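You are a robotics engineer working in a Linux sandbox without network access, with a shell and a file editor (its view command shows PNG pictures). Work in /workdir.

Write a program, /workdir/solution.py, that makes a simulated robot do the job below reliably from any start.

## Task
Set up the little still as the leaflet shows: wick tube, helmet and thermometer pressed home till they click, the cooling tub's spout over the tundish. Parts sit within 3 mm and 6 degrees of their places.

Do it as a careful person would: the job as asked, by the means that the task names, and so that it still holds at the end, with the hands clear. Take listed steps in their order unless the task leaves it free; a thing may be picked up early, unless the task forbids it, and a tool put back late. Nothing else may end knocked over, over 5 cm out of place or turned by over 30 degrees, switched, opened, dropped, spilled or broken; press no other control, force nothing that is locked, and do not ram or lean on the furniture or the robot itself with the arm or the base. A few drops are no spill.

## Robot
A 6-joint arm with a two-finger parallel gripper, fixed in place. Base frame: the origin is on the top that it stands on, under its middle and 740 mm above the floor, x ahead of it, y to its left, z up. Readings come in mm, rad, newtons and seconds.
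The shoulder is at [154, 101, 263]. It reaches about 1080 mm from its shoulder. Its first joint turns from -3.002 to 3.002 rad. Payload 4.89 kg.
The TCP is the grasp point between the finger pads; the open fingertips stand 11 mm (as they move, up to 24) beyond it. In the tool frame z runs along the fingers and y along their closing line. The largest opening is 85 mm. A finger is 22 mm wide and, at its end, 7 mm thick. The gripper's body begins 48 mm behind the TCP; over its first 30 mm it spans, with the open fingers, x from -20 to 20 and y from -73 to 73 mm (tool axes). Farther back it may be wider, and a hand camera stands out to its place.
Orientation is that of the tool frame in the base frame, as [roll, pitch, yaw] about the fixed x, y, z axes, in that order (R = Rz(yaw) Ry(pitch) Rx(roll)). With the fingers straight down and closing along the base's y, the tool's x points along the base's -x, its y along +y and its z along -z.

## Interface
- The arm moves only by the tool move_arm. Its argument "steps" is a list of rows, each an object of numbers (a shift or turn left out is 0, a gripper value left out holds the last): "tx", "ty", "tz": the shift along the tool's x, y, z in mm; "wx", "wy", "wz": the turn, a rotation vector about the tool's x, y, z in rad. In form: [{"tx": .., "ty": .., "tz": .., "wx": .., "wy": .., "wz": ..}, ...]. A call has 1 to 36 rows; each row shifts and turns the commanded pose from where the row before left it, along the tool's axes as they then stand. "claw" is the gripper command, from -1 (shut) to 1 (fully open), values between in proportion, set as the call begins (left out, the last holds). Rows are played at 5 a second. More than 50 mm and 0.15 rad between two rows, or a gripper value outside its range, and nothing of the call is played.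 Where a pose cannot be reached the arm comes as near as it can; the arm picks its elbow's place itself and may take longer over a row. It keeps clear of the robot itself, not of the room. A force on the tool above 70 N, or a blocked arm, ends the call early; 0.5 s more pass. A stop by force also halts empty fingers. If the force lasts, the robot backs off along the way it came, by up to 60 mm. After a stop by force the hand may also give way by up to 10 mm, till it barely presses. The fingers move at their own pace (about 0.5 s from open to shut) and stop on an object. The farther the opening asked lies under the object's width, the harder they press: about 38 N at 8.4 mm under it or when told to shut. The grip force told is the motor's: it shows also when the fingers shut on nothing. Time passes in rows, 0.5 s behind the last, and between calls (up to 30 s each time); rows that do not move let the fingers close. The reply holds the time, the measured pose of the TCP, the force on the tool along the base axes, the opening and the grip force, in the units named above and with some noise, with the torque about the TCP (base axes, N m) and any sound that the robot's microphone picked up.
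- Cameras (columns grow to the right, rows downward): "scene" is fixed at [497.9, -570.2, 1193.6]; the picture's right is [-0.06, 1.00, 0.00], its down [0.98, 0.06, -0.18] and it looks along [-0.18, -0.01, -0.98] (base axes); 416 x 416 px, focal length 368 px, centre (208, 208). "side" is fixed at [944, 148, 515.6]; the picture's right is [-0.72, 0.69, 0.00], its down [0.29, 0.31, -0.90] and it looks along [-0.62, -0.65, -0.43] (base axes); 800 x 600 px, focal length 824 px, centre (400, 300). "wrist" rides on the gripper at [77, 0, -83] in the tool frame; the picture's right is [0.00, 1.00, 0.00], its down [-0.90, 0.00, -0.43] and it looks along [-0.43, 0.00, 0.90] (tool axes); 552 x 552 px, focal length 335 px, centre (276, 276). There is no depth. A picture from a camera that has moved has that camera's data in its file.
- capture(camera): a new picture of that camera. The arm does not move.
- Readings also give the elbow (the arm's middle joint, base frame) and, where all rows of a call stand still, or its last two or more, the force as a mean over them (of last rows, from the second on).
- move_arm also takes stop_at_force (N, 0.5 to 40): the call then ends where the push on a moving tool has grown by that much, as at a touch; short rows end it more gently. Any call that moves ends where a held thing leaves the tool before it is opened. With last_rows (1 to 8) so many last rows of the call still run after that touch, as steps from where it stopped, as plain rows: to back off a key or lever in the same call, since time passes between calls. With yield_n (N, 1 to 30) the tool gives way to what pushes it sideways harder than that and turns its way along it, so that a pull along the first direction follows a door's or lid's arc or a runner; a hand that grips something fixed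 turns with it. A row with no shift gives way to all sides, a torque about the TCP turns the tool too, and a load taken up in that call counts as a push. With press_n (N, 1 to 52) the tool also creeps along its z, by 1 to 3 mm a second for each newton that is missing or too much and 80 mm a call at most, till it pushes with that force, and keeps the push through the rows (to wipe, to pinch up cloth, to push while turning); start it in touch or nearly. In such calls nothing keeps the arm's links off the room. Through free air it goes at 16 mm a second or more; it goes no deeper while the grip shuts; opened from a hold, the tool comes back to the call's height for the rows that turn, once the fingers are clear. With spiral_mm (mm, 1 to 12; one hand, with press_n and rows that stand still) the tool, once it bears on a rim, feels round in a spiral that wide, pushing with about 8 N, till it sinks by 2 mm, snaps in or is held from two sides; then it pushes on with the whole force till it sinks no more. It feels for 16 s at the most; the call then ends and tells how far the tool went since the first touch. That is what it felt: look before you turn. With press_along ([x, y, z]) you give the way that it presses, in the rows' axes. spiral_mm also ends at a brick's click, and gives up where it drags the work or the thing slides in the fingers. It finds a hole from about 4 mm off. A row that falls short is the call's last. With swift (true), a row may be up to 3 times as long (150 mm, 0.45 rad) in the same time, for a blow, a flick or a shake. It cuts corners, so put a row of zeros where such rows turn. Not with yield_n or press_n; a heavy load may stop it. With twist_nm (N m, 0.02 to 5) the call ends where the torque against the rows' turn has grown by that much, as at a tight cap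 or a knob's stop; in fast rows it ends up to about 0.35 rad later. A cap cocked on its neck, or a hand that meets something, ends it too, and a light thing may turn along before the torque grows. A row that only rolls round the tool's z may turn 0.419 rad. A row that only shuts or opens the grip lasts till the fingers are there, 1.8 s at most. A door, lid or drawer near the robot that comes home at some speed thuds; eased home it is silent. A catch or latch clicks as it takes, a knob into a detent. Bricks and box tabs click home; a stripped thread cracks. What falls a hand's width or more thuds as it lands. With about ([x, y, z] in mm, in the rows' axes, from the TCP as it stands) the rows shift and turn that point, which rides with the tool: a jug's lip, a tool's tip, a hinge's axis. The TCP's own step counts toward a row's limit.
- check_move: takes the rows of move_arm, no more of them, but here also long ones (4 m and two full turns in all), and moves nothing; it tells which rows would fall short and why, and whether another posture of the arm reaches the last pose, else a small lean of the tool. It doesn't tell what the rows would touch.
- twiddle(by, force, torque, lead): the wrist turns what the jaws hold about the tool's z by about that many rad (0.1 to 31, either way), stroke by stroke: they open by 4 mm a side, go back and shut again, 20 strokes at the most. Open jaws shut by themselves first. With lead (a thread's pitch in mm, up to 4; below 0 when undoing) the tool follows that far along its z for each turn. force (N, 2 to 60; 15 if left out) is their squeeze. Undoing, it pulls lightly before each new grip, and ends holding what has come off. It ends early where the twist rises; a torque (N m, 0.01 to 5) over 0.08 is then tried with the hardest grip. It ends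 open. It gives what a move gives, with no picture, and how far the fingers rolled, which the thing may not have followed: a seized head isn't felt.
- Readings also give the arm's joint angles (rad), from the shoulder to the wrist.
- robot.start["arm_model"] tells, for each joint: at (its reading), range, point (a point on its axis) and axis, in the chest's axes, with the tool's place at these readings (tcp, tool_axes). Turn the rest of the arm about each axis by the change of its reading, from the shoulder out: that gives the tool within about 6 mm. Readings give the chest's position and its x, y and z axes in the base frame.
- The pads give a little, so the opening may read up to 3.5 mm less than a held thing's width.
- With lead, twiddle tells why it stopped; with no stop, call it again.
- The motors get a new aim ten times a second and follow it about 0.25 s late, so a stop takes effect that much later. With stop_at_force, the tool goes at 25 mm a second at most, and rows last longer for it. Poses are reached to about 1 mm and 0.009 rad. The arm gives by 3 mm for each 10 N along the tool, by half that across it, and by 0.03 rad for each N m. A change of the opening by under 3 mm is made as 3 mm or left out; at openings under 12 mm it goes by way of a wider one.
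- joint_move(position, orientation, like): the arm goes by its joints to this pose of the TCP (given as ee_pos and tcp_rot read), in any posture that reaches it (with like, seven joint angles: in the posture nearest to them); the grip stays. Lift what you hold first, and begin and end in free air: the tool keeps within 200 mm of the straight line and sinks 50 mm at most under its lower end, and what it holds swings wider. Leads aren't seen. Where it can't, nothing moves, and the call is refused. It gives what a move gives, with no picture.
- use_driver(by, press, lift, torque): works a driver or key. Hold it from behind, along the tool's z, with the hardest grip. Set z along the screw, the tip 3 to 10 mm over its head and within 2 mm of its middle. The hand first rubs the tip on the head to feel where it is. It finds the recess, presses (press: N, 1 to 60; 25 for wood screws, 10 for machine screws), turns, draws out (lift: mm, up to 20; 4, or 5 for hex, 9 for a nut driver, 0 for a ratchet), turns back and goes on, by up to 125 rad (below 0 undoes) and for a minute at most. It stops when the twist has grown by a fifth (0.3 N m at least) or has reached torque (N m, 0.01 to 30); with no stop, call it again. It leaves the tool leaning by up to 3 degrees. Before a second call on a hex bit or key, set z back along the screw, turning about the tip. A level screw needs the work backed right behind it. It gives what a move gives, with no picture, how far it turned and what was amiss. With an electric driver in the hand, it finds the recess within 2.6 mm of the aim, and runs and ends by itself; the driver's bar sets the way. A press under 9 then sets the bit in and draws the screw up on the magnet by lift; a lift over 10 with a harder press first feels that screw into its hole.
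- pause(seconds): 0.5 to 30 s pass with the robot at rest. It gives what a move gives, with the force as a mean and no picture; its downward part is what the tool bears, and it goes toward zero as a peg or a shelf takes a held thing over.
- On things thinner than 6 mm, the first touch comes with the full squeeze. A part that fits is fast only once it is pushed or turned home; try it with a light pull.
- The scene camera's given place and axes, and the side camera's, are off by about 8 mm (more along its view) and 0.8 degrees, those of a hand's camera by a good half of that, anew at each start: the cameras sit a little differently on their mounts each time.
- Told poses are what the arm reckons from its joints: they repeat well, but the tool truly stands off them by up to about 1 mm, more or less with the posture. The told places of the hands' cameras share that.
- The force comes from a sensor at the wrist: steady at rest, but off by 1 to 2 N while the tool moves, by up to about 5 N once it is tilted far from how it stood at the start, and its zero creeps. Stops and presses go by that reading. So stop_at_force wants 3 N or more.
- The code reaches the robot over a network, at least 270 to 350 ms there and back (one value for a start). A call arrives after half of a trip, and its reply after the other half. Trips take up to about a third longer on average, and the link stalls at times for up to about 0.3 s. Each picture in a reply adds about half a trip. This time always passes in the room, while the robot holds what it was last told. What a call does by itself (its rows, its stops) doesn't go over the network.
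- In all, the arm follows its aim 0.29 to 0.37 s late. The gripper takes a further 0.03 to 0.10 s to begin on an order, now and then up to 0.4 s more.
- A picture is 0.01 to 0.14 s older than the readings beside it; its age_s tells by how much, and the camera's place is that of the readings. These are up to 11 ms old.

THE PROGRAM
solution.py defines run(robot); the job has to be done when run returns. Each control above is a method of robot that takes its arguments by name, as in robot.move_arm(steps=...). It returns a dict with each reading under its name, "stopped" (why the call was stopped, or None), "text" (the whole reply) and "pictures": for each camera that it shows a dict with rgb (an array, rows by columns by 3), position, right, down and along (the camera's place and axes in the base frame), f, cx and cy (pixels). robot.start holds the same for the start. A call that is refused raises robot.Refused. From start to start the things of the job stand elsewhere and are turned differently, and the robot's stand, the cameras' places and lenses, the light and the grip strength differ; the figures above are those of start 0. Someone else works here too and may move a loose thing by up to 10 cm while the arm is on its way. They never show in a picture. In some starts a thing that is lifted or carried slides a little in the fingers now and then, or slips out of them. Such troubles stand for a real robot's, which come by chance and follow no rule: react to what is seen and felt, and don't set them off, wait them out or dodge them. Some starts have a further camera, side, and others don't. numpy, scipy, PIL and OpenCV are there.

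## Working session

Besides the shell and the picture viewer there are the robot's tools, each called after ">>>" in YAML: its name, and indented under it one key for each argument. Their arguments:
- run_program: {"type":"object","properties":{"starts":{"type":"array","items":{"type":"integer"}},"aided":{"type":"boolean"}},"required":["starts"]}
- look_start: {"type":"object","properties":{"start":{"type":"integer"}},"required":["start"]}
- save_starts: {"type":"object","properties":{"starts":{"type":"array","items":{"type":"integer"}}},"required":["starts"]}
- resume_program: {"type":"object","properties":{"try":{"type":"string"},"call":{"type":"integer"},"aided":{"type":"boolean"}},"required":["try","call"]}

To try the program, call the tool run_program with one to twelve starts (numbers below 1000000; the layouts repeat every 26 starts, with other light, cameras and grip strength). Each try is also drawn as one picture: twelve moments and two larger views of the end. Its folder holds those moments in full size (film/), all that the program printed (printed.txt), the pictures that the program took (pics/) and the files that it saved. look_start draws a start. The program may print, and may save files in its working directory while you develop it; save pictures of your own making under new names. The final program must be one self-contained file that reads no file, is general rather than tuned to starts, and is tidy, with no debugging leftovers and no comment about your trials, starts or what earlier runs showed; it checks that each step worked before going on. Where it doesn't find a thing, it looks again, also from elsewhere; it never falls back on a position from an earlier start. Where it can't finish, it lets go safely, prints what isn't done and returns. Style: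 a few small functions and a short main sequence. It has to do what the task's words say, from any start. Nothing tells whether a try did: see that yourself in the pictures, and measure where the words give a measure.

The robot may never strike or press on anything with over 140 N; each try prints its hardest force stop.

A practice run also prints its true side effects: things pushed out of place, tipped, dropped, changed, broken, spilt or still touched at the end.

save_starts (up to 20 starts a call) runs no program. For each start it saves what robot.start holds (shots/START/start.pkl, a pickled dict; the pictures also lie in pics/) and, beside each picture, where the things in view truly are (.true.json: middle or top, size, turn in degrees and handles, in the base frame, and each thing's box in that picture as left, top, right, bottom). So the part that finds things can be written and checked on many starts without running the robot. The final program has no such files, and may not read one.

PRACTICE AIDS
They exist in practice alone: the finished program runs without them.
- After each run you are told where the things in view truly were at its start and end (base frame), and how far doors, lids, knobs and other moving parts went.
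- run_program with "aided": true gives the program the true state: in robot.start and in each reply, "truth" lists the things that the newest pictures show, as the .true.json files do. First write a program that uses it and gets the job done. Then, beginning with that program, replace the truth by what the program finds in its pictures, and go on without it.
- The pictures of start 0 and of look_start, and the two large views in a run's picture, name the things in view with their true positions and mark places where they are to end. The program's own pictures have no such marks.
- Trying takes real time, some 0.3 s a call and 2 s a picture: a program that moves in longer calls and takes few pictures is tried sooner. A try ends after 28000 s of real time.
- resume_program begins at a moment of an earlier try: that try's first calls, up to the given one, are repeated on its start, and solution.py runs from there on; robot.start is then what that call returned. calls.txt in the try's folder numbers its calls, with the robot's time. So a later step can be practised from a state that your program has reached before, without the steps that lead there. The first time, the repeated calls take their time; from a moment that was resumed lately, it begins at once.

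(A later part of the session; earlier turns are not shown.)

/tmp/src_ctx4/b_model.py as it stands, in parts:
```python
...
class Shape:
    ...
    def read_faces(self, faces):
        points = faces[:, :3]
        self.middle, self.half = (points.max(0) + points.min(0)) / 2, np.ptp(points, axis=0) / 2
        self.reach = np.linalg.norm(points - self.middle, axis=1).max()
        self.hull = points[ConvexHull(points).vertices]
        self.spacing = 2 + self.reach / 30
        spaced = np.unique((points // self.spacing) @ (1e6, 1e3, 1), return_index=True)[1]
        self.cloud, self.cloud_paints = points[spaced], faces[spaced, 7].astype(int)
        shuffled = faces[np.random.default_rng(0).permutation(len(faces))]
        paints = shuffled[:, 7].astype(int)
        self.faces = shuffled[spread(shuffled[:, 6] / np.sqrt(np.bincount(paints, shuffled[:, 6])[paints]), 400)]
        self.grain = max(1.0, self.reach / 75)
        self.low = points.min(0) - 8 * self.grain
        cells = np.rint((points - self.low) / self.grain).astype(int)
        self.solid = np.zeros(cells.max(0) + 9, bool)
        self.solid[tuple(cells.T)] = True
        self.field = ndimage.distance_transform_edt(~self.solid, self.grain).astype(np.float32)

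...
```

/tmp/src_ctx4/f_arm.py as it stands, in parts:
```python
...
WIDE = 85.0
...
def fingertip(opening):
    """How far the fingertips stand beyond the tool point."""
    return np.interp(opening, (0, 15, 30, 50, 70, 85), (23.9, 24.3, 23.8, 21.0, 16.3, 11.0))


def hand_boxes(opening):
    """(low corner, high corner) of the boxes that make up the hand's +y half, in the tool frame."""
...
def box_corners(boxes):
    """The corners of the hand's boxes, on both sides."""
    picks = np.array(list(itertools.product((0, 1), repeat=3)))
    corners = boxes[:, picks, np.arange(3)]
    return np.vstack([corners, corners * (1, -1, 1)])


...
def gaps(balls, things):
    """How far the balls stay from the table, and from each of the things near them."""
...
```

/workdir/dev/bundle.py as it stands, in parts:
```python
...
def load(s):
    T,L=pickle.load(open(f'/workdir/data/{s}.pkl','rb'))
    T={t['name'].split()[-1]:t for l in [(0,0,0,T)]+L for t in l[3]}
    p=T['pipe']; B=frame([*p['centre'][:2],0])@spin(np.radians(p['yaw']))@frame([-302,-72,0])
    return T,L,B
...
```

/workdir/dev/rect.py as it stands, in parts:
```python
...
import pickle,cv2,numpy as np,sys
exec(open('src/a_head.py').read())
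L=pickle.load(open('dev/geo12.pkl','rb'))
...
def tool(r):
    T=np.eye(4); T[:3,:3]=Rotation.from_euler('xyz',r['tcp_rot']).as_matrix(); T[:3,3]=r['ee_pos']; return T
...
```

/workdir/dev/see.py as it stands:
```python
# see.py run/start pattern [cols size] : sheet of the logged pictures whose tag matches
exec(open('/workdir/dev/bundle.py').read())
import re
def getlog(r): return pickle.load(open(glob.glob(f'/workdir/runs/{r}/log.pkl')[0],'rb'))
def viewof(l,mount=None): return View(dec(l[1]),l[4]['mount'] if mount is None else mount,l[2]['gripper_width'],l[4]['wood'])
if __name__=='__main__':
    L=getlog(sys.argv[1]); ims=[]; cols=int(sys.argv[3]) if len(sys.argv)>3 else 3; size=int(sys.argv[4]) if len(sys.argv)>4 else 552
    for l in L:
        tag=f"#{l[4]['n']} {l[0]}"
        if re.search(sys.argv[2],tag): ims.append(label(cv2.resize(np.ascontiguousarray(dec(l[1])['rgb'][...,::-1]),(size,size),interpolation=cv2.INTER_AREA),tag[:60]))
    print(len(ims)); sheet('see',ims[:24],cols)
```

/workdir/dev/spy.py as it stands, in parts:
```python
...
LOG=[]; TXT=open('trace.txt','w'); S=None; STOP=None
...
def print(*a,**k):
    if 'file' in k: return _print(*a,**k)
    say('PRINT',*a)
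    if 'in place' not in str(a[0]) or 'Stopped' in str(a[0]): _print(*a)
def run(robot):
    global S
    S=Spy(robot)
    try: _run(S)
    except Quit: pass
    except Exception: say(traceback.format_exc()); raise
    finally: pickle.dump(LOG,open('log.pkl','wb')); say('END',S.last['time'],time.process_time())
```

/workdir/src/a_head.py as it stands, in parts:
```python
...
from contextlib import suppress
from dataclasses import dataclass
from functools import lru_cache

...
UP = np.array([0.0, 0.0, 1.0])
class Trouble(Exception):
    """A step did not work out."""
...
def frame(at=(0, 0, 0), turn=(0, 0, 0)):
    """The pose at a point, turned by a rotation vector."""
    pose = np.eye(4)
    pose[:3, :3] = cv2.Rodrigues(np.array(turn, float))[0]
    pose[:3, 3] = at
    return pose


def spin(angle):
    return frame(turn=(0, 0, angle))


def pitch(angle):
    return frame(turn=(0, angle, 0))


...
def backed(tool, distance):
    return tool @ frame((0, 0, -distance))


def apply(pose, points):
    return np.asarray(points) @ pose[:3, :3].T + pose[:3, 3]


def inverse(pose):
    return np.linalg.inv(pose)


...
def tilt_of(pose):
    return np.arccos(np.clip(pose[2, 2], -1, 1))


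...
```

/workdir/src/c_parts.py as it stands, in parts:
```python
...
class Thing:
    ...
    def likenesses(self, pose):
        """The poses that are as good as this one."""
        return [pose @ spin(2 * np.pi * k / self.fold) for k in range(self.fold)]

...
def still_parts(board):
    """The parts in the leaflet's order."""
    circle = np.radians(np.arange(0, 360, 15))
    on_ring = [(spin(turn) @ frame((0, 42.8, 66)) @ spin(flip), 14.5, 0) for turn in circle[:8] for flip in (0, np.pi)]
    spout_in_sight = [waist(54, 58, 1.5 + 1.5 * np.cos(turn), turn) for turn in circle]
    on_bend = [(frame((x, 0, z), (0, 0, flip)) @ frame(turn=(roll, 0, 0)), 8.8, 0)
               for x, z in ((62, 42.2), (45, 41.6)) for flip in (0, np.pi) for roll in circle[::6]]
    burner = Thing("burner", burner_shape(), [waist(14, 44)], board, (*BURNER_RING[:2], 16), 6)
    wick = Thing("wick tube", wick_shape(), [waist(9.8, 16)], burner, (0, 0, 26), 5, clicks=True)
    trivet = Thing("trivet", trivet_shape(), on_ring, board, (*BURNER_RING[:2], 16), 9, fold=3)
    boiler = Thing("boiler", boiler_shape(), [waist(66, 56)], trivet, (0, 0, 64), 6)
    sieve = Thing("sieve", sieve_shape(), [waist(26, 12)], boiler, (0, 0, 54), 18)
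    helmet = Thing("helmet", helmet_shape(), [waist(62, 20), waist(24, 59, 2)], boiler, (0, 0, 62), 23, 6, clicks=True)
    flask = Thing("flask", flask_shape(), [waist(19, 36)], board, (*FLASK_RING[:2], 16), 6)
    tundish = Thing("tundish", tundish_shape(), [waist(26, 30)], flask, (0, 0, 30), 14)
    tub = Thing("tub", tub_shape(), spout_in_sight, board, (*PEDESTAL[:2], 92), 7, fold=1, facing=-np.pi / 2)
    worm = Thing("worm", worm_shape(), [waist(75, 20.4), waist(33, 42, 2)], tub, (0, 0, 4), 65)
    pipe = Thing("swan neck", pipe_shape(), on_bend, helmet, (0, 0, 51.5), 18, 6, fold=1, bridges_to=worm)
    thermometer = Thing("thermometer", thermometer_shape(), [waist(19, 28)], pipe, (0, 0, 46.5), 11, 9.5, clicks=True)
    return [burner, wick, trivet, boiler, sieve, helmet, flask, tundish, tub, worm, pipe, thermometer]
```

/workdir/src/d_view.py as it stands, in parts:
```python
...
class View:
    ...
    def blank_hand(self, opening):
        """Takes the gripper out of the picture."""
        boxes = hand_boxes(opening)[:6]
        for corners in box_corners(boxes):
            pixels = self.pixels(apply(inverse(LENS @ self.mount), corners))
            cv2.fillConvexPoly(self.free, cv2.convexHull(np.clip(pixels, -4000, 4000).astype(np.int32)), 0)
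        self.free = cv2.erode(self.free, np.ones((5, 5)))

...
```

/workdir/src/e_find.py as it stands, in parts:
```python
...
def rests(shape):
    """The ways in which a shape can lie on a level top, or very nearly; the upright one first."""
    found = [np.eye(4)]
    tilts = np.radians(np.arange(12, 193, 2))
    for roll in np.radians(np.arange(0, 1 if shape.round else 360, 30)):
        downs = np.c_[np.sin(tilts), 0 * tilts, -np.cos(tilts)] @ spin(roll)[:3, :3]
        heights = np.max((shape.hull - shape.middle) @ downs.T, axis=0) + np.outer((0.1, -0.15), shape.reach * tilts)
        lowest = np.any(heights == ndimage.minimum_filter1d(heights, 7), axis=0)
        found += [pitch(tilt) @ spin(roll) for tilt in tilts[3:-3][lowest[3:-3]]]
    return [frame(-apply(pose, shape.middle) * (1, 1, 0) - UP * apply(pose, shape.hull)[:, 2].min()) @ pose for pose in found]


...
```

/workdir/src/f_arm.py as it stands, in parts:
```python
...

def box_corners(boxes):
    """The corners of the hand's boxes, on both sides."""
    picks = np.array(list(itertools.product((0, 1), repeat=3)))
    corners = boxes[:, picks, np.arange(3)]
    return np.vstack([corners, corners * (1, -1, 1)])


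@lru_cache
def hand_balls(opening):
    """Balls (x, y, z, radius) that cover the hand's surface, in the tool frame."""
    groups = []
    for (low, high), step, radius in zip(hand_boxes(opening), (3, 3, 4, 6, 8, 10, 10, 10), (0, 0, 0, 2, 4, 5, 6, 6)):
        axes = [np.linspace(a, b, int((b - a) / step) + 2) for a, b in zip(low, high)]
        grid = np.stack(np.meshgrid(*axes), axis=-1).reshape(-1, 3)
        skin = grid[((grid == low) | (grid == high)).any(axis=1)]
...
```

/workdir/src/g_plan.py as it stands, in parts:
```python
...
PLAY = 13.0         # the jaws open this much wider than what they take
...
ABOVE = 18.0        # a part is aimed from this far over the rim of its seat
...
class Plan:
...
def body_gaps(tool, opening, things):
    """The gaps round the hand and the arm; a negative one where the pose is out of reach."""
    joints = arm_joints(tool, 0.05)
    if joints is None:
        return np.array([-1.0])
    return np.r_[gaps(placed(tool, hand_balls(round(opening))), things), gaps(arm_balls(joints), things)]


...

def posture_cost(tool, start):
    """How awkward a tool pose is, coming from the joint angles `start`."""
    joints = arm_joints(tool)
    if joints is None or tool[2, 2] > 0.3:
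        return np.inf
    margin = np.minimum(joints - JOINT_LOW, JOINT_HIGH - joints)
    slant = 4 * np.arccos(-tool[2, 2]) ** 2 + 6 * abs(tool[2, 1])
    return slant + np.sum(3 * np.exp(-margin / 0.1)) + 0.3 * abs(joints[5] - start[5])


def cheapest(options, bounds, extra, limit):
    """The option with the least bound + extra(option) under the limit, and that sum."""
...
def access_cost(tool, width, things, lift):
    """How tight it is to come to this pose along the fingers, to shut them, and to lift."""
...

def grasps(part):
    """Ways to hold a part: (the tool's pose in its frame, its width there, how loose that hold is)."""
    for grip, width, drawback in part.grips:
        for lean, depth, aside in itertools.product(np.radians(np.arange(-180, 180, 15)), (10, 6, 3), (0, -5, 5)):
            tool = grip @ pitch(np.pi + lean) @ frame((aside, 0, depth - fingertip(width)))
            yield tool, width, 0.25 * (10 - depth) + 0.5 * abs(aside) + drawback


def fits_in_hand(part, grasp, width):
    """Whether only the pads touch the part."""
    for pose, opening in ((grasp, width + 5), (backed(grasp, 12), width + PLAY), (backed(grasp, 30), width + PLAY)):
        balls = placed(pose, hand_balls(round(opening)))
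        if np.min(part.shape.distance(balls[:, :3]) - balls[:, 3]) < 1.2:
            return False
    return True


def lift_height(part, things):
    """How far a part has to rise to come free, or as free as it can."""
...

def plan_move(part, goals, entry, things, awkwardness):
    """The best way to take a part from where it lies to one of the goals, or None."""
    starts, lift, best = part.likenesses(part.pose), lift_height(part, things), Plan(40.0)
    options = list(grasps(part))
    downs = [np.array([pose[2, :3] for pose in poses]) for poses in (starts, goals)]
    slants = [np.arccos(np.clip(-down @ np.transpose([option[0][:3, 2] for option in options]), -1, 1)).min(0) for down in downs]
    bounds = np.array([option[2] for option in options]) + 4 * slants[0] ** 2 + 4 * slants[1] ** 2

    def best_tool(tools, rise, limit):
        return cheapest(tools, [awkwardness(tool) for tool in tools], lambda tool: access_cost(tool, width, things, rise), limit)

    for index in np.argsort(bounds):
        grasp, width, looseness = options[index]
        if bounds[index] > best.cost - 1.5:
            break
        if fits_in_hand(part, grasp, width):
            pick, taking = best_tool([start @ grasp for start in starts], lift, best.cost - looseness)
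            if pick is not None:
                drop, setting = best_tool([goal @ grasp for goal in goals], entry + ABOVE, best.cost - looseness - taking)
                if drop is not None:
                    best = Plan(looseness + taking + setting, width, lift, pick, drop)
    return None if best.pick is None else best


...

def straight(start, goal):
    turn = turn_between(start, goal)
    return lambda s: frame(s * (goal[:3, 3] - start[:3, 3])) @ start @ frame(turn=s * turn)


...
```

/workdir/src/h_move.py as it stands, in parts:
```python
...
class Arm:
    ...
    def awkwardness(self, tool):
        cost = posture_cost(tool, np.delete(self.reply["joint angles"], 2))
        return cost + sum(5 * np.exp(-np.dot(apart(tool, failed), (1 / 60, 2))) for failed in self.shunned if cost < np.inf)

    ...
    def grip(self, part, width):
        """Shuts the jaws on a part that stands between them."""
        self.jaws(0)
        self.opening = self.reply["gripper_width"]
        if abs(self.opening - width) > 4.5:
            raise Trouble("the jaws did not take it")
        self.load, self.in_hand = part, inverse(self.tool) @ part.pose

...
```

View /workdir/view/see.png

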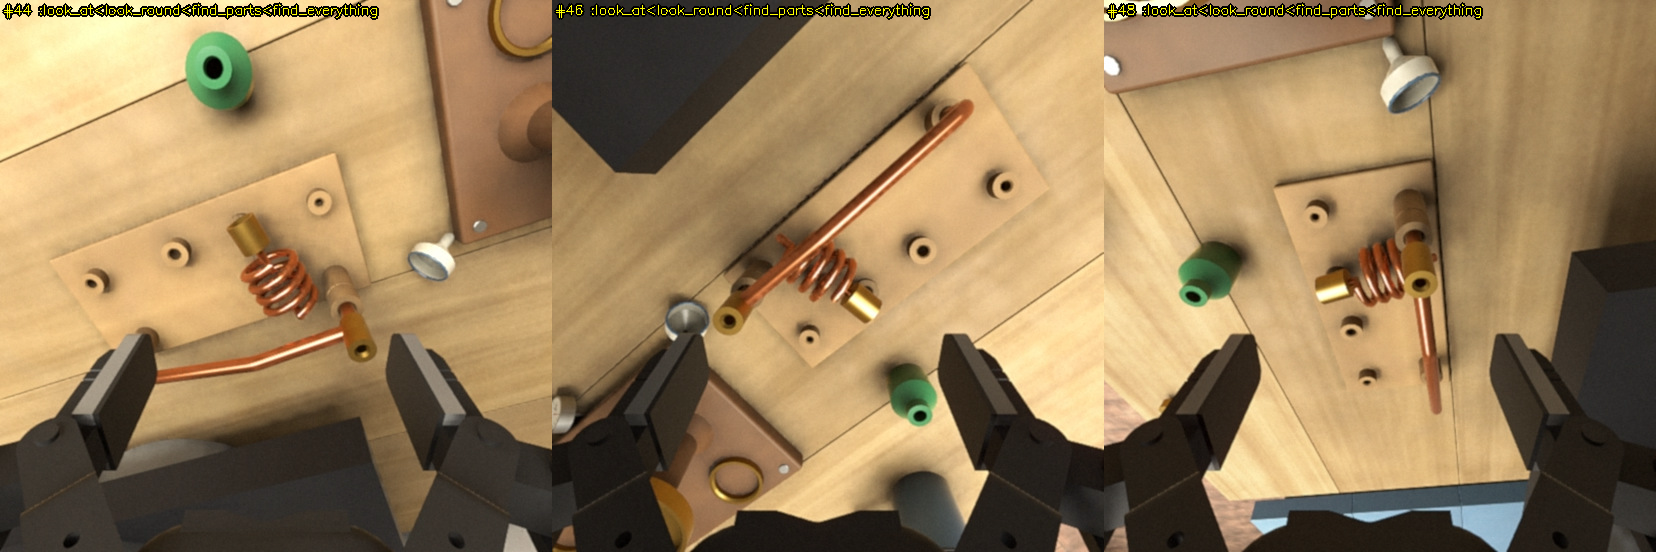

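```bash
cd /workdir && export OMP_NUM_THREADS=1 OPENBLAS_NUM_THREADS=1; python - <<'E'
def sub(p,a,b,n=1):
    s=open(p).read(); assert s.count(a)>=1,(p,a); open(p,'w').write(s.replace(a,b))
sub('src/b_model.py','''        self.reach = np.linalg''','''        self.centroid = np.average(points, axis=0, weights=faces[:, 6])
        self.reach = np.linalg''')
sub('src/e_find.py','''(shape.hull - shape.middle) @ downs.T, axis=0) + np.outer((0.1, -0.15), shape.reach * tilts)''','''(shape.hull - shape.centroid) @ downs.T, axis=0) + 0.1 * shape.reach * tilts''')
sub('src/e_find.py','''        lowest = np.any(heights == ndimage.minimum_filter1d(heights, 7), axis=0)
''','''        lowest = heights == ndimage.minimum_filter1d(heights, 7)
''')
p='src/g_plan.py'; s=open(p).read()
i=s.index('def plan_move('); j=s.index('def straight(')
s=s[:i]+'''def over_table(tools, width):
    """Those of the tool poses that point no higher than level and keep the hand off the table."""
    corners = box_corners(hand_boxes(min(width + PLAY, WIDE)))
    return tools[(np.min(tools[:, 2, :3] @ corners.T, axis=1) + tools[:, 2, 3] > 1) & (tools[:, 2, 2] < 0.3)]


def slant(tools):
    return 4 * np.arccos(np.clip(-tools[..., 2, 2], -1, 1)) ** 2 + 6 * np.abs(tools[..., 2, 1])


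def plan_move(part, goals, entry, things, awkwardness):
    """The best way to take a part from where it lies to one of the goals, or None."""
    starts, lift, best = part.likenesses(part.pose), lift_height(part, things), Plan(40.0)
    options = []
    for grasp, width, looseness in grasps(part):
        picks, drops = (over_table(poses @ grasp, width) for poses in (starts, goals))
        if len(picks) and len(drops):
            options.append((looseness + slant(picks).min() + slant(drops).min(), looseness, grasp, width, picks, drops))

    def best_tool(tools, rise, limit):
        tools = tools[slant(tools) < min(limit, slant(tools).min() + 3)]
        return cheapest(tools, [awkwardness(tool) for tool in tools], lambda tool: access_cost(tool, width, things, rise), limit)

    for bound, looseness, grasp, width, picks, drops in sorted(options, key=lambda option: option[0]):
        if bound < best.cost - 1.5 and fits_in_hand(part, grasp, width):
            pick, taking = best_tool(picks, lift, best.cost - looseness - slant(drops).min())
            drop, setting = best_tool(drops, entry + ABOVE, best.cost - looseness - taking)
            if drop is not None:
                best = Plan(looseness + taking + setting, width, lift, pick, drop)
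    return None if best.pick is None else best


def plan_regrip(part, spots, things, awkwardness):
    """A way to lay a part on a free spot, less tipped if possible, for a better grip."""
    upright, *tipped = rests(part.shape)
    ways = {round(tilt_of(way) / 0.2): way for way in tipped if tilt_of(way) < tilt_of(part.pose) + 0.2}
    free = [spot for spot in spots if gaps(np.array([[*spot + 30 * UP, part.shape.reach]]), things)[1:].min(initial=25) > 20]
    for way, spot in itertools.product([ways[key] for key in sorted(ways)] + [upright], free[:3]):
        goals = np.vstack([part.likenesses(frame(spot) @ spin(turn) @ way) for turn in np.radians(np.arange(0, 360, 30))])
        plan = plan_move(part, goals, 0, things, awkwardness)
        if plan:
            return plan
    raise Trouble("there is no way to take hold of it")


'''+s[j:]
s=s.replace('''    if joints is None or tool[2, 2] > 0.3:
        return np.inf
''','''    if joints is None:
        return np.inf
''').replace('''    slant = 4 * np.arccos(-tool[2, 2]) ** 2 + 6 * abs(tool[2, 1])
    return slant + np.sum''','''    return slant(tool) + np.sum''')
f=s[s.index('def slant('):s.index('def plan_move(')]; s=s.replace(f,'').replace('def posture_cost(',f+'def posture_cost(')
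open(p,'w').write(s)
sub('src/c_parts.py','return [pose @ spin(2 * np.pi * k / self.fold) for k in range(self.fold)]','return np.array([pose @ spin(2 * np.pi * k / self.fold) for k in range(self.fold)])')
E
python - <<'E'
exec(open('/workdir/dev/bundle.py').read())
for p in still_parts(None): print(p.name,len(rests(p.shape)),sorted({round(np.degrees(tilt_of(r))) for r in rests(p.shape)}))
E
(timeout 550 python dev/plan1.py 8 10 14 22 24 4 0 2 6 12 16 18 20 > /tmp/a.txt 2>&1 &  timeout 550 python dev/plan1.py 23 25 $(seq 1 2 21) 32 37 39 > /tmp/b.txt 2>&1; wait); sort -n /tmp/a.txt /tmp/b.txt
```

```text
burner 4 [0, 90, 138, 180]
wick tube 5 [0, 50, 90, 140, 180]
trivet 25 [0, 68, 84, 90, 180]
boiler 5 [0, 70, 96, 120, 180]
sieve 3 [0, 120, 180]
helmet 6 [0, 68, 82, 102, 116, 180]
flask 3 [0, 90, 180]
tundish 3 [0, 62, 180]
tub 25 [0, 90, 94, 114, 122, 180]
worm 35 [0, 34, 36, 38, 40, 42, 44, 46, 48, 90, 180]
swan neck 15 [0, 22, 84, 88, 156, 166, 168]
thermometer 4 [0, 48, 90, 180]
                                         ~~~~~~~~~^^^^^^^^^^^^^^^^^^^^^^^^^^^^^^^^^^^^^^^^^^^^^^^^^^^
                                         ~~~~~~~~~^^^^^^^^^^^^^^^^^^^^^^^^^^^^^^^^^^^^^^^^^^^^^^^^^^^
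                         ~~~~~~~~~~~~~~~~^~~~~~~~~~~
                         ~~~~~~~~~~~~~~~~^~~~~~~~~~~
                    ~~~~~~~~~~^^^^^^^^^^^^^^^^^^^^^^
                    ~~~~~~~~~~^^^^^^^^^^^^^^^^^^^^^^
    ^^^^^^^^^^^^
    ^^^^^^^^^^^^
    picks, drops = (over_table(poses @ grasp, width) for poses in (starts, goals))
    picks, drops = (over_table(poses @ grasp, width) for poses in (starts, goals))
    picks, drops = (over_table(poses @ grasp, width) for poses in (starts, goals))
    picks, drops = (over_table(poses @ grasp, width) for poses in (starts, goals))
    return tools[(np.min(tools[:, 2, :3] @ corners.T, axis=1) + tools[:, 2, 3] > 1) & (tools[:, 2, 2] < 0.3)]
    return tools[(np.min(tools[:, 2, :3] @ corners.T, axis=1) + tools[:, 2, 3] > 1) & (tools[:, 2, 2] < 0.3)]
    t0=time.time(); th=arm.others(p); pl=plan_move(p,p.likenesses(p.home),p.entry,th,arm.awkwardness); re=pl is None
    t0=time.time(); th=arm.others(p); pl=plan_move(p,p.likenesses(p.home),p.entry,th,arm.awkwardness); re=pl is None
  File "/workdir/dev/plan1.py", line 20, in <module>
  File "/workdir/dev/plan1.py", line 20, in <module>
  File "/workdir/src/g_plan.py", line 101, in over_table
  File "/workdir/src/g_plan.py", line 101, in over_table
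  File "/workdir/src/g_plan.py", line 109, in <genexpr>
  File "/workdir/src/g_plan.py", line 109, in <genexpr>
  File "/workdir/src/g_plan.py", line 109, in plan_move
  File "/workdir/src/g_plan.py", line 109, in plan_move
Traceback (most recent call last):
Traceback (most recent call last):
ValueError: matmul: Input operand 1 has a mismatch in its core dimension 0, with gufunc signature (n?,k),(k,m?)->(n?,m?) (size 8 is different from 3)
ValueError: matmul: Input operand 1 has a mismatch in its core dimension 0, with gufunc signature (n?,k),(k,m?)->(n?,m?) (size 8 is different from 3)
```

```bash
cd /workdir && export OMP_NUM_THREADS=1 OPENBLAS_NUM_THREADS=1; sed -i 's/corners = box_corners(hand_boxes(min(width + PLAY, WIDE)))/corners = box_corners(hand_boxes(min(width + PLAY, WIDE))).reshape(-1, 3)/' src/g_plan.py
(timeout 550 python dev/plan1.py 8 10 14 22 24 4 0 2 6 12 16 18 20 > /tmp/a.txt 2>&1 &  timeout 550 python dev/plan1.py 23 25 $(seq 1 2 21) 32 37 39 > /tmp/b.txt 2>&1; wait); sort -n /tmp/a.txt /tmp/b.txt
```

```text
0 
1 
2 
3 worm t34 c4 19/15  4+1s
4 worm t90 c15 15/75  3+1s | ther t48 c5 18/30  1+1s
5 
6 
7 worm t90 c9 45/45  2+1s
8 tund t62 c12 17/45  1+1s | worm NONE 26s | ther t48 c19 22/45  2+1s
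9 
10 wick NONE 1s
11 
12 
13 
14 worm t90 c11 30/60  4+1s
15 
16 
17 
18 
19 
20 
21 
22 worm t90 c11 30/60  2+1s
23 ther t180->180 c14 15/15  9+2s | ther t180->180 c14 15/15  5+0s | ther t180->180 c14 15/15  4+0s
24 worm t90 c9 60/30  3+1s
25 
32 
37 
39 
```

```bash
cd /workdir && export OMP_NUM_THREADS=1 OPENBLAS_NUM_THREADS=1; python - <<'E'
def sub(p,a,b,n=1):
    s=open(p).read(); assert s.count(a)>=1,(p,a); open(p,'w').write(s.replace(a,b))
p='src/g_plan.py'; s=open(p).read()
i=s.index('def grasps('); j=s.index('def fits_in_hand(')
s=s[:i]+'''def grasps(part):
    """Ways to hold a part: (the tool's pose in its frame, its width there, how loose that hold is)."""
    line = np.outer(np.linspace(-5, 5, 21), UP)
    for lean, depth, aside in itertools.product(np.radians(np.arange(0, 360, 15)), (10, 7, 5, 3, 1), (0, -3, 3, -6, 6)):
        tips = pitch(lean) @ frame((aside, 0, depth))
        across, _, beyond = apply(inverse(tips), line).T
        covered = np.mean((np.abs(across) < 9) & (beyond < -0.7))
        if covered > 0.45:
            for grip, width, drawback in part.grips:
                yield backed(grip @ tips, fingertip(width)), width, 6 * (1 - covered) + 0.2 * (10 - depth) + 0.4 * abs(aside) + drawback


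'''+s[j:]
s=s.replace('''    corners = box_corners(hand_boxes(min(width + PLAY, WIDE))).reshape(-1, 3)
''','''    corners = hand_corners(round(width)).reshape(-1, 3)
''')
open(p,'w').write(s)
sub('src/c_parts.py',"frame(turn=(roll, 0, 0)), 8.8, 0)","frame(turn=(roll, 0, 0)) @ pitch(np.pi / 2), 8.8, 0)")
sub('src/f_arm.py','''def box_corners(boxes):
    """The corners of the hand's boxes, on both sides."""
    picks = np.array(list(itertools.product((0, 1), repeat=3)))
    corners = boxes[:, picks, np.arange(3)]
    return np.vstack([corners, corners * (1, -1, 1)])
''','''@lru_cache
def hand_corners(opening, boxes=8):
    """The corners of the hand's first boxes, on both sides."""
    picks = np.array(list(itertools.product((0, 1), repeat=3)))
    corners = hand_boxes(opening)[:boxes, picks, np.arange(3)]
    return np.vstack([corners, corners * (1, -1, 1)])
''')
sub('src/d_view.py','''        boxes = hand_boxes(opening)[:6]
        for corners in box_corners(boxes):''','''        for corners in hand_corners(opening, 6):''')
E
(timeout 550 python dev/plan1.py 8 10 14 22 24 4 > /tmp/a.txt 2>&1 &  timeout 550 python dev/plan1.py 23 3 7 19 5 16 > /tmp/b.txt 2>&1; wait); sort -n /tmp/a.txt /tmp/b.txt; python - <<'E'
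import json,glob
for s,n in ((10,'tube'),(8,'worm'),(23,'thermometer')):
    print([t for f in glob.glob(f'shots/{s}/pics/*.true.json') for t in json.load(open(f))['things'] if t['name'].endswith(n)][:1])
E
```

```text
3 wick t0 c8 0/0  23+0s | worm t34 c4 19/15  4+1s
4 wick t0 c7 0/0  29+0s | worm t90 c15 15/75  11+1s | ther t48 c5 18/30  2+1s
5 burn t0 c4 0/0  17+0s | wick t0 c10 15/15  29+0s
7 wick t0 c7 0/0  27+0s | worm t90 c9 45/45  7+1s
8 burn t0 c6 0/0  31+0s | wick t0 c7 0/0  19+1s | tund t62 c12 17/45  5+1s | worm NONE 60s | ther t48 c17 22/45  6+1s
10 burn t0 c5 0/0  16+0s | wick t90->50 c15 15/40  1+0s | wick t50 c13 35/15  21+1s
14 burn t0 c5 0/0  19+0s | wick t0 c8 0/0  19+0s | worm t90 c11 30/60  10+1s
16 wick t0 c8 0/0  31+1s
19 burn t0 c5 0/0  17+1s | wick t0 c7 0/0  29+0s
22 burn t0 c4 0/0  18+1s | wick t0 c7 0/0  38+1s | worm t90 c11 30/60  7+1s
23 wick t0 c9 0/0  19+0s | ther t180->90 c22 30/60  1+2s | ther t90 c17 15/105  2+1s
24 burn t0 c4 0/0  19+0s | wick t0 c9 15/15  47+0s | worm t90 c10 45/45  14+1s
[{'name': 'brass wick tube', 'centre': [284.0, -186.0, 8.0], 'size': [16.0, 16.0, 19.0], 'yaw': -88.0, 'tilt': 90, 'foot_top_z': [-2.0, 18.0], 'box': [281, 88, 295, 107]}]
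[{'name': 'copper worm', 'centre': [257.0, -191.0, 28.0], 'size': [42.0, 42.0, 84.0], 'yaw': -80.0, 'tilt': 90, 'foot_top_z': [3.0, 54.0]}]
[{'name': 'still thermometer', 'centre': [181.0, -397.0, 12.0], 'size': [28.0, 28.0, 24.0], 'yaw': -98.0, 'tilt': 180, 'foot_top_z': [0.0, 24.0]}]
```

```bash
cd /workdir && ls -la src dev/spy.py runs | tail -40 && sed -n 1,135p src/g_plan.py
```

```text
drwxr-xr-x  4 agent agent 4096 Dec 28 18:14 009_start60
drwxr-xr-x  4 agent agent 4096 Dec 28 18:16 010_start19
drwxr-xr-x  4 agent agent 4096 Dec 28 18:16 010_start21
drwxr-xr-x  4 agent agent 4096 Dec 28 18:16 010_start23
drwxr-xr-x  4 agent agent 4096 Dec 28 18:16 010_start33
drwxr-xr-x  4 agent agent 4096 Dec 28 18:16 010_start35
drwxr-xr-x  4 agent agent 4096 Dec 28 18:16 010_start55
drwxr-xr-x  4 agent agent 4096 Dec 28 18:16 010_start57
drwxr-xr-x  4 agent agent 4096 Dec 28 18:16 010_start59
drwxr-xr-x  4 agent agent 4096 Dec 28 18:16 010_start62
drwxr-xr-x  4 agent agent 4096 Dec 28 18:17 010_start66
drwxr-xr-x  4 agent agent 4096 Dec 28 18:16 010_start68
drwxr-xr-x  4 agent agent 4096 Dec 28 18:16 010_start74
drwxr-xr-x  4 agent agent 4096 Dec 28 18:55 011_start0
drwxr-xr-x  4 agent agent 4096 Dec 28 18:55 011_start12
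drwxr-xr-x  4 agent agent 4096 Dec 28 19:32 012_start26
drwxr-xr-x  4 agent agent 4096 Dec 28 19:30 012_start27
drwxr-xr-x  4 agent agent 4096 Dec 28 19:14 012_start32
drwxr-xr-x  4 agent agent 4096 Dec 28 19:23 012_start37
drwxr-xr-x  4 agent agent 4096 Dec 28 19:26 012_start39
drwxr-xr-x  4 agent agent 4096 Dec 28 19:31 012_start41
drwxr-xr-x  4 agent agent 4096 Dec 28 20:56 013_start2
drwxr-xr-x  4 agent agent 4096 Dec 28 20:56 013_start21
drwxr-xr-x  4 agent agent 4096 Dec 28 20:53 013_start32
drwxr-xr-x  4 agent agent 4096 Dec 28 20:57 013_start8

src:
total 104
drwxr-xr-x  2 agent agent  4096 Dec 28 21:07 .
drwxr-xr-x 12 agent agent  4096 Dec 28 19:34 ..
-rw-r--r--  1 agent agent  2274 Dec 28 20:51 a_head.py
-rw-r--r--  1 agent agent  7686 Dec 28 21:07 b_model.py
-rw-r--r--  1 agent agent  8868 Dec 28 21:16 c_parts.py
-rw-r--r--  1 agent agent 11604 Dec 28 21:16 d_view.py
-rw-r--r--  1 agent agent 10680 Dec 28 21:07 e_find.py
-rw-r--r--  1 agent agent  5209 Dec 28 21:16 f_arm.py
-rw-r--r--  1 agent agent  8929 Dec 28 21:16 g_plan.py
-rw-r--r--  1 agent agent  6704 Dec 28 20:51 h_move.py
-rw-r--r--  1 agent agent  6131 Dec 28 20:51 i_look.py
-rw-r--r--  1 agent agent  8501 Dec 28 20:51 j_job.py
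# ---------------------------------------------------------------- choosing grasps and paths

PLAY = 13.0         # the jaws open this much wider than what they take
HOVER = 65.0        # the hand looks at a part from this far behind its grasp
ABOVE = 18.0        # a part is aimed from this far over the rim of its seat
MARGIN = 14.0       # kept from everything while under way


@dataclass
class Plan:
    cost: float
    width: float = 0.0
    lift: float = 0.0
    pick: np.ndarray = None     # the tool's pose as it takes the part
    drop: np.ndarray = None     # and as it lets it go


def load_balls(shape, pose):
    return np.c_[apply(pose, shape.cloud), np.zeros(len(shape.cloud))]


def body_gaps(tool, opening, things):
    """The gaps round the hand and the arm; a negative one where the pose is out of reach."""
    joints = arm_joints(tool, 0.05)
    if joints is None:
        return np.array([-1.0])
    return np.r_[gaps(placed(tool, hand_balls(round(opening))), things), gaps(arm_balls(joints), things)]


def tightness(found):
    return np.sum(7 * np.exp(-found / 3)) if found.min() > 1 else np.inf


def slant(tools):
    return 4 * np.arccos(np.clip(-tools[..., 2, 2], -1, 1)) ** 2 + 6 * np.abs(tools[..., 2, 1])


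def posture_cost(tool, start):
    """How awkward a tool pose is, coming from the joint angles `start`."""
    joints = arm_joints(tool)
    if joints is None:
        return np.inf
    margin = np.minimum(joints - JOINT_LOW, JOINT_HIGH - joints)
    return slant(tool) + np.sum(3 * np.exp(-margin / 0.1)) + 0.3 * abs(joints[5] - start[5])


def cheapest(options, bounds, extra, limit):
    """The option with the least bound + extra(option) under the limit, and that sum."""
    best = None
    for index in np.argsort(bounds):
        if bounds[index] >= limit:
            break
        cost = bounds[index] + extra(options[index])
        if cost < limit:
            best, limit = options[index], cost
    return best, np.inf if best is None else limit


def access_cost(tool, width, things, lift):
    """How tight it is to come to this pose along the fingers, to shut them, and to lift."""
    opening, worst = min(width + PLAY, WIDE), 0.0
    steps = [(backed(tool, distance), opening) for distance in (0, HOVER, 15, 35)]
    for pose, gap in steps + [(raised(tool, height), width) for height in (0, lift / 2, lift)]:
        worst = max(worst, tightness(body_gaps(pose, gap, things)))
        if worst == np.inf:
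            break
    return worst


def grasps(part):
    """Ways to hold a part: (the tool's pose in its frame, its width there, how loose that hold is)."""
    line = np.outer(np.linspace(-5, 5, 21), UP)
    for lean, depth, aside in itertools.product(np.radians(np.arange(0, 360, 15)), (10, 7, 5, 3, 1), (0, -3, 3, -6, 6)):
        tips = pitch(lean) @ frame((aside, 0, depth))
        across, _, beyond = apply(inverse(tips), line).T
        covered = np.mean((np.abs(across) < 9) & (beyond < -0.7))
        if covered > 0.45:
            for grip, width, drawback in part.grips:
                yield backed(grip @ tips, fingertip(width)), width, 6 * (1 - covered) + 0.2 * (10 - depth) + 0.4 * abs(aside) + drawback


def fits_in_hand(part, grasp, width):
    """Whether only the pads touch the part."""
    for pose, opening in ((grasp, width + 5), (backed(grasp, 12), width + PLAY), (backed(grasp, 30), width + PLAY)):
        balls = placed(pose, hand_balls(round(opening)))
        if np.min(part.shape.distance(balls[:, :3]) - balls[:, 3]) < 1.2:
            return False
    return True


def lift_height(part, things):
    """How far a part has to rise to come free, or as free as it can."""
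    widest = 0.0
    for height in range(8, 90, 3):
        gap = gaps(load_balls(part.shape, raised(part.pose, height)), things).min()
        if gap >= MARGIN or 6 < widest > gap + 1:
            break
        widest = max(widest, gap)
    return height


def over_table(tools, width):
    """Those of the tool poses that point no higher than level and keep the hand off the table."""
    corners = hand_corners(round(width)).reshape(-1, 3)
    return tools[(np.min(tools[:, 2, :3] @ corners.T, axis=1) + tools[:, 2, 3] > 1) & (tools[:, 2, 2] < 0.3)]


def plan_move(part, goals, entry, things, awkwardness):
    """The best way to take a part from where it lies to one of the goals, or None."""
    starts, lift, best = part.likenesses(part.pose), lift_height(part, things), Plan(40.0)
    options = []
    for grasp, width, looseness in grasps(part):
        picks, drops = (over_table(poses @ grasp, width) for poses in (starts, goals))
        if len(picks) and len(drops):
            options.append((looseness + slant(picks).min() + slant(drops).min(), looseness, grasp, width, picks, drops))

    def best_tool(tools, rise, limit):
        tools = tools[slant(tools) < min(limit, slant(tools).min() + 3)]
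        return cheapest(tools, [awkwardness(tool) for tool in tools], lambda tool: access_cost(tool, width, things, rise), limit)

    for bound, looseness, grasp, width, picks, drops in sorted(options, key=lambda option: option[0]):
        if bound < best.cost - 1.5 and fits_in_hand(part, grasp, width):
            pick, taking = best_tool(picks, lift, best.cost - looseness - slant(drops).min())
            drop, setting = best_tool(drops, entry + ABOVE, best.cost - looseness - taking)
            if drop is not None:
                best = Plan(looseness + taking + setting, width, lift, pick, drop)
    return None if best.pick is None else best


def plan_regrip(part, spots, things, awkwardness):
    """A way to lay a part on a free spot, less tipped if possible, for a better grip."""
    upright, *tipped = rests(part.shape)
    ways = {round(tilt_of(way) / 0.2): way for way in tipped if tilt_of(way) < tilt_of(part.pose) + 0.2}
    free = [spot for spot in spots if gaps(np.array([[*spot + 30 * UP, part.shape.reach]]), things)[1:].min(initial=25) > 20]
    for way, spot in itertools.product([ways[key] for key in sorted(ways)] + [upright], free[:3]):
```

```bash
cd /workdir && export OMP_NUM_THREADS=1 OPENBLAS_NUM_THREADS=1; python - <<'E'
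p='src/g_plan.py'; s=open(p).read()
i=s.index('def plan_move('); j=s.index('def straight(')
s=s[:i]+'''def best_tool(tools, width, things, lift, awkwardness, limit):
    """Of some tool poses, the one that is easiest to get to, and its cost."""
    tools = tools[slant(tools) < min(limit, slant(tools).min() + 3)]
    return cheapest(tools, [awkwardness(tool) for tool in tools], lambda tool: access_cost(tool, width, things, lift), limit)


def plan_move(part, goals, entry, things, awkwardness):
    """The best way to take a part from where it lies to one of the goals, or None."""
    starts, lift = part.likenesses(part.pose), lift_height(part, things)
    options, best, patience = [], None, np.inf
    for grasp, width, looseness in grasps(part):
        picks, drops = (over_table(poses @ grasp, width) for poses in (starts, goals))
        if len(picks) and len(drops):
            options.append((looseness + slant(picks).min() + slant(drops).min(), looseness, grasp, width, picks, drops))
    for bound, looseness, grasp, width, picks, drops in sorted(options, key=lambda option: option[0]):
        limit = best.cost if best else 40.0
        if bound < limit - 1.5 and patience > 0 and fits_in_hand(part, grasp, width):
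            patience -= 1
            drop, setting = best_tool(drops, width, things, entry + ABOVE, awkwardness, limit - looseness - slant(picks).min())
            pick, taking = best_tool(picks, width, things, lift, awkwardness, limit - looseness - setting)
            if pick is not None:
                best = Plan(looseness + taking + setting, width, lift, pick, drop)
                patience = min(patience, best.cost ** 2 / 2)
    return best


def plan_regrip(part, spots, things, awkwardness):
    """A way to lay a part on a free spot, less tipped if possible, where it can be taken better."""
    ways = {round(tilt_of(way) / 0.2): way for way in rests(part.shape) if tilt_of(way) < tilt_of(part.pose) + 0.2}
    free = [spot for spot in spots if gaps(np.array([[*spot + 30 * UP, part.shape.reach]]), things)[1:].min(initial=25) > 20]
    found = []
    for spot, turn, way in itertools.product(free, np.radians(np.arange(0, 360, 60)), ways.values()):
        laid = replace(part, pose=frame(spot) @ spin(turn) @ way)
        plan = plan_move(part, part.likenesses(laid.pose), 0, things, awkwardness)
        if plan:
            onward = plan_move(laid, part.likenesses(part.home), part.entry, things, awkwardness)
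            found.append((plan.cost + (onward.cost if onward else 40 + 20 * tilt_of(way)), plan))
            if min(cost for cost, _ in found) < 20 + 3 * len(found):
                break
    if not found:
        raise Trouble("there is no way to take hold of it")
    return min(found, key=lambda option: option[0])[1]


'''+s[j:]
open(p,'w').write(s)
p='src/a_head.py'; s=open(p).read(); open(p,'w').write(s.replace('import dataclass\n','import dataclass, replace\n'))
p='dev/spy.py'; s=open(p).read(); open(p,'w').write(s.replace("finally: pickle.dump(LOG,open('log.pkl','wb'));","finally: pickle.dump(LOG,open('log.pkl','wb')); pickle.dump({t.name:t.pose for t in S.arm.things},open('poses.pkl','wb'));"))
E
(timeout 400 python dev/plan1.py 10 14 4 0 > /tmp/a.txt 2>&1 &  timeout 400 python dev/plan1.py 23 3 7 19  > /tmp/b.txt 2>&1; wait); sort -n /tmp/a.txt /tmp/b.txt; dev/build.sh dev/spy.py
```

```text
0 
3 wick t0 c8 0/0  15+0s | worm t34 c4 19/15  3+1s
4 worm t90 c15 15/75  25+1s | ther t48 c5 18/30  3+1s
7 worm t90 c9 45/45  10+1s
10 wick t90->50 c17 15/40  66+1s | wick t50 c12 35/15  27+1s
14 worm t90 c11 30/60  12+1s
19 
23 wick t0 c9 0/0  19+0s | ther t180->90 c22 30/60  81+3s | ther t90 c16 15/90  23+1s
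1704 solution.py
```

>>> run_program:
  starts: [41,32,8,10,23,4]
  aided: true

```text
start 41: the program ran to its end; ended at 1382 s after 545 calls; force stops 0; side effects: none; picture: runs/014_start41/film.png
truly, at the start (base frame, mm): spirit burner middle [433.0, -821.0, 16.0], turned -150.0 degrees; iron trivet middle [181.0, -1010.0, 35.0], turned 119.0 degrees; copper boiler middle [243.0, -805.0, 36.0], turned 114.0 degrees; mash sieve middle [427.0, -537.0, 16.0], turned -48.0 degrees; sample flask middle [425.0, -618.0, 22.0], turned 38.0 degrees; enamel tundish middle [396.0, -147.0, 16.0], turned 70.0 degrees; cooling tub middle [404.0, -361.0, 34.0], turned -91.0 degrees; copper worm middle [313.0, -370.0, 42.0], turned 25.0 degrees; swan neck pipe middle [180.0, -251.0, 53.0], turned 90.0 degrees; brass wick tube middle [328.0, -179.0, 10.0], turned -94.0 degrees; copper helmet middle [313.0, -977.0, 35.0], turned -51.0 degrees; still thermometer middle [394.0, -221.0, 12.0], turned 159.0 degrees
truly, at the end (base frame, mm): spirit burner middle [239.0, -631.0, 32.0], turned -165.0 degrees; iron trivet middle [241.0, -630.0, 51.0], turned 90.0 degrees; copper boiler middle [241.0, -630.0, 116.0], turned 127.0 degrees; mash sieve middle [241.0, -629.0, 149.0], turned 58.0 degrees; sample flask middle [299.0, -470.0, 38.0], turned 21.0 degrees; enamel tundish middle [299.0, -470.0, 62.0], turned 28.0 degrees; cooling tub middle [257.0, -469.0, 126.0], turned 92.0 degrees; copper worm middle [240.0, -470.0, 138.0], turned 8.0 degrees; swan neck pipe middle [240.0, -551.0, 206.0], turned 90.0 degrees; brass wick tube middle [239.0, -631.0, 52.0], turned -120.0 degrees; copper helmet middle [241.0, -630.0, 177.0], turned -53.0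 degrees; still thermometer middle [240.0, -630.0, 252.0], turned 159.0 degrees
wick tube: it does not lie in the fingers as it should
sieve: it is not where it was
swan neck: it does not sit right
swan neck: it has moved

start 32: the simulator could not run this start; take another

start 8: the simulator could not run this start; take another

start 10: the simulator could not run this start; take another

start 23: the simulator could not run this start; take another

start 4: the simulator could not run this start; take another
```

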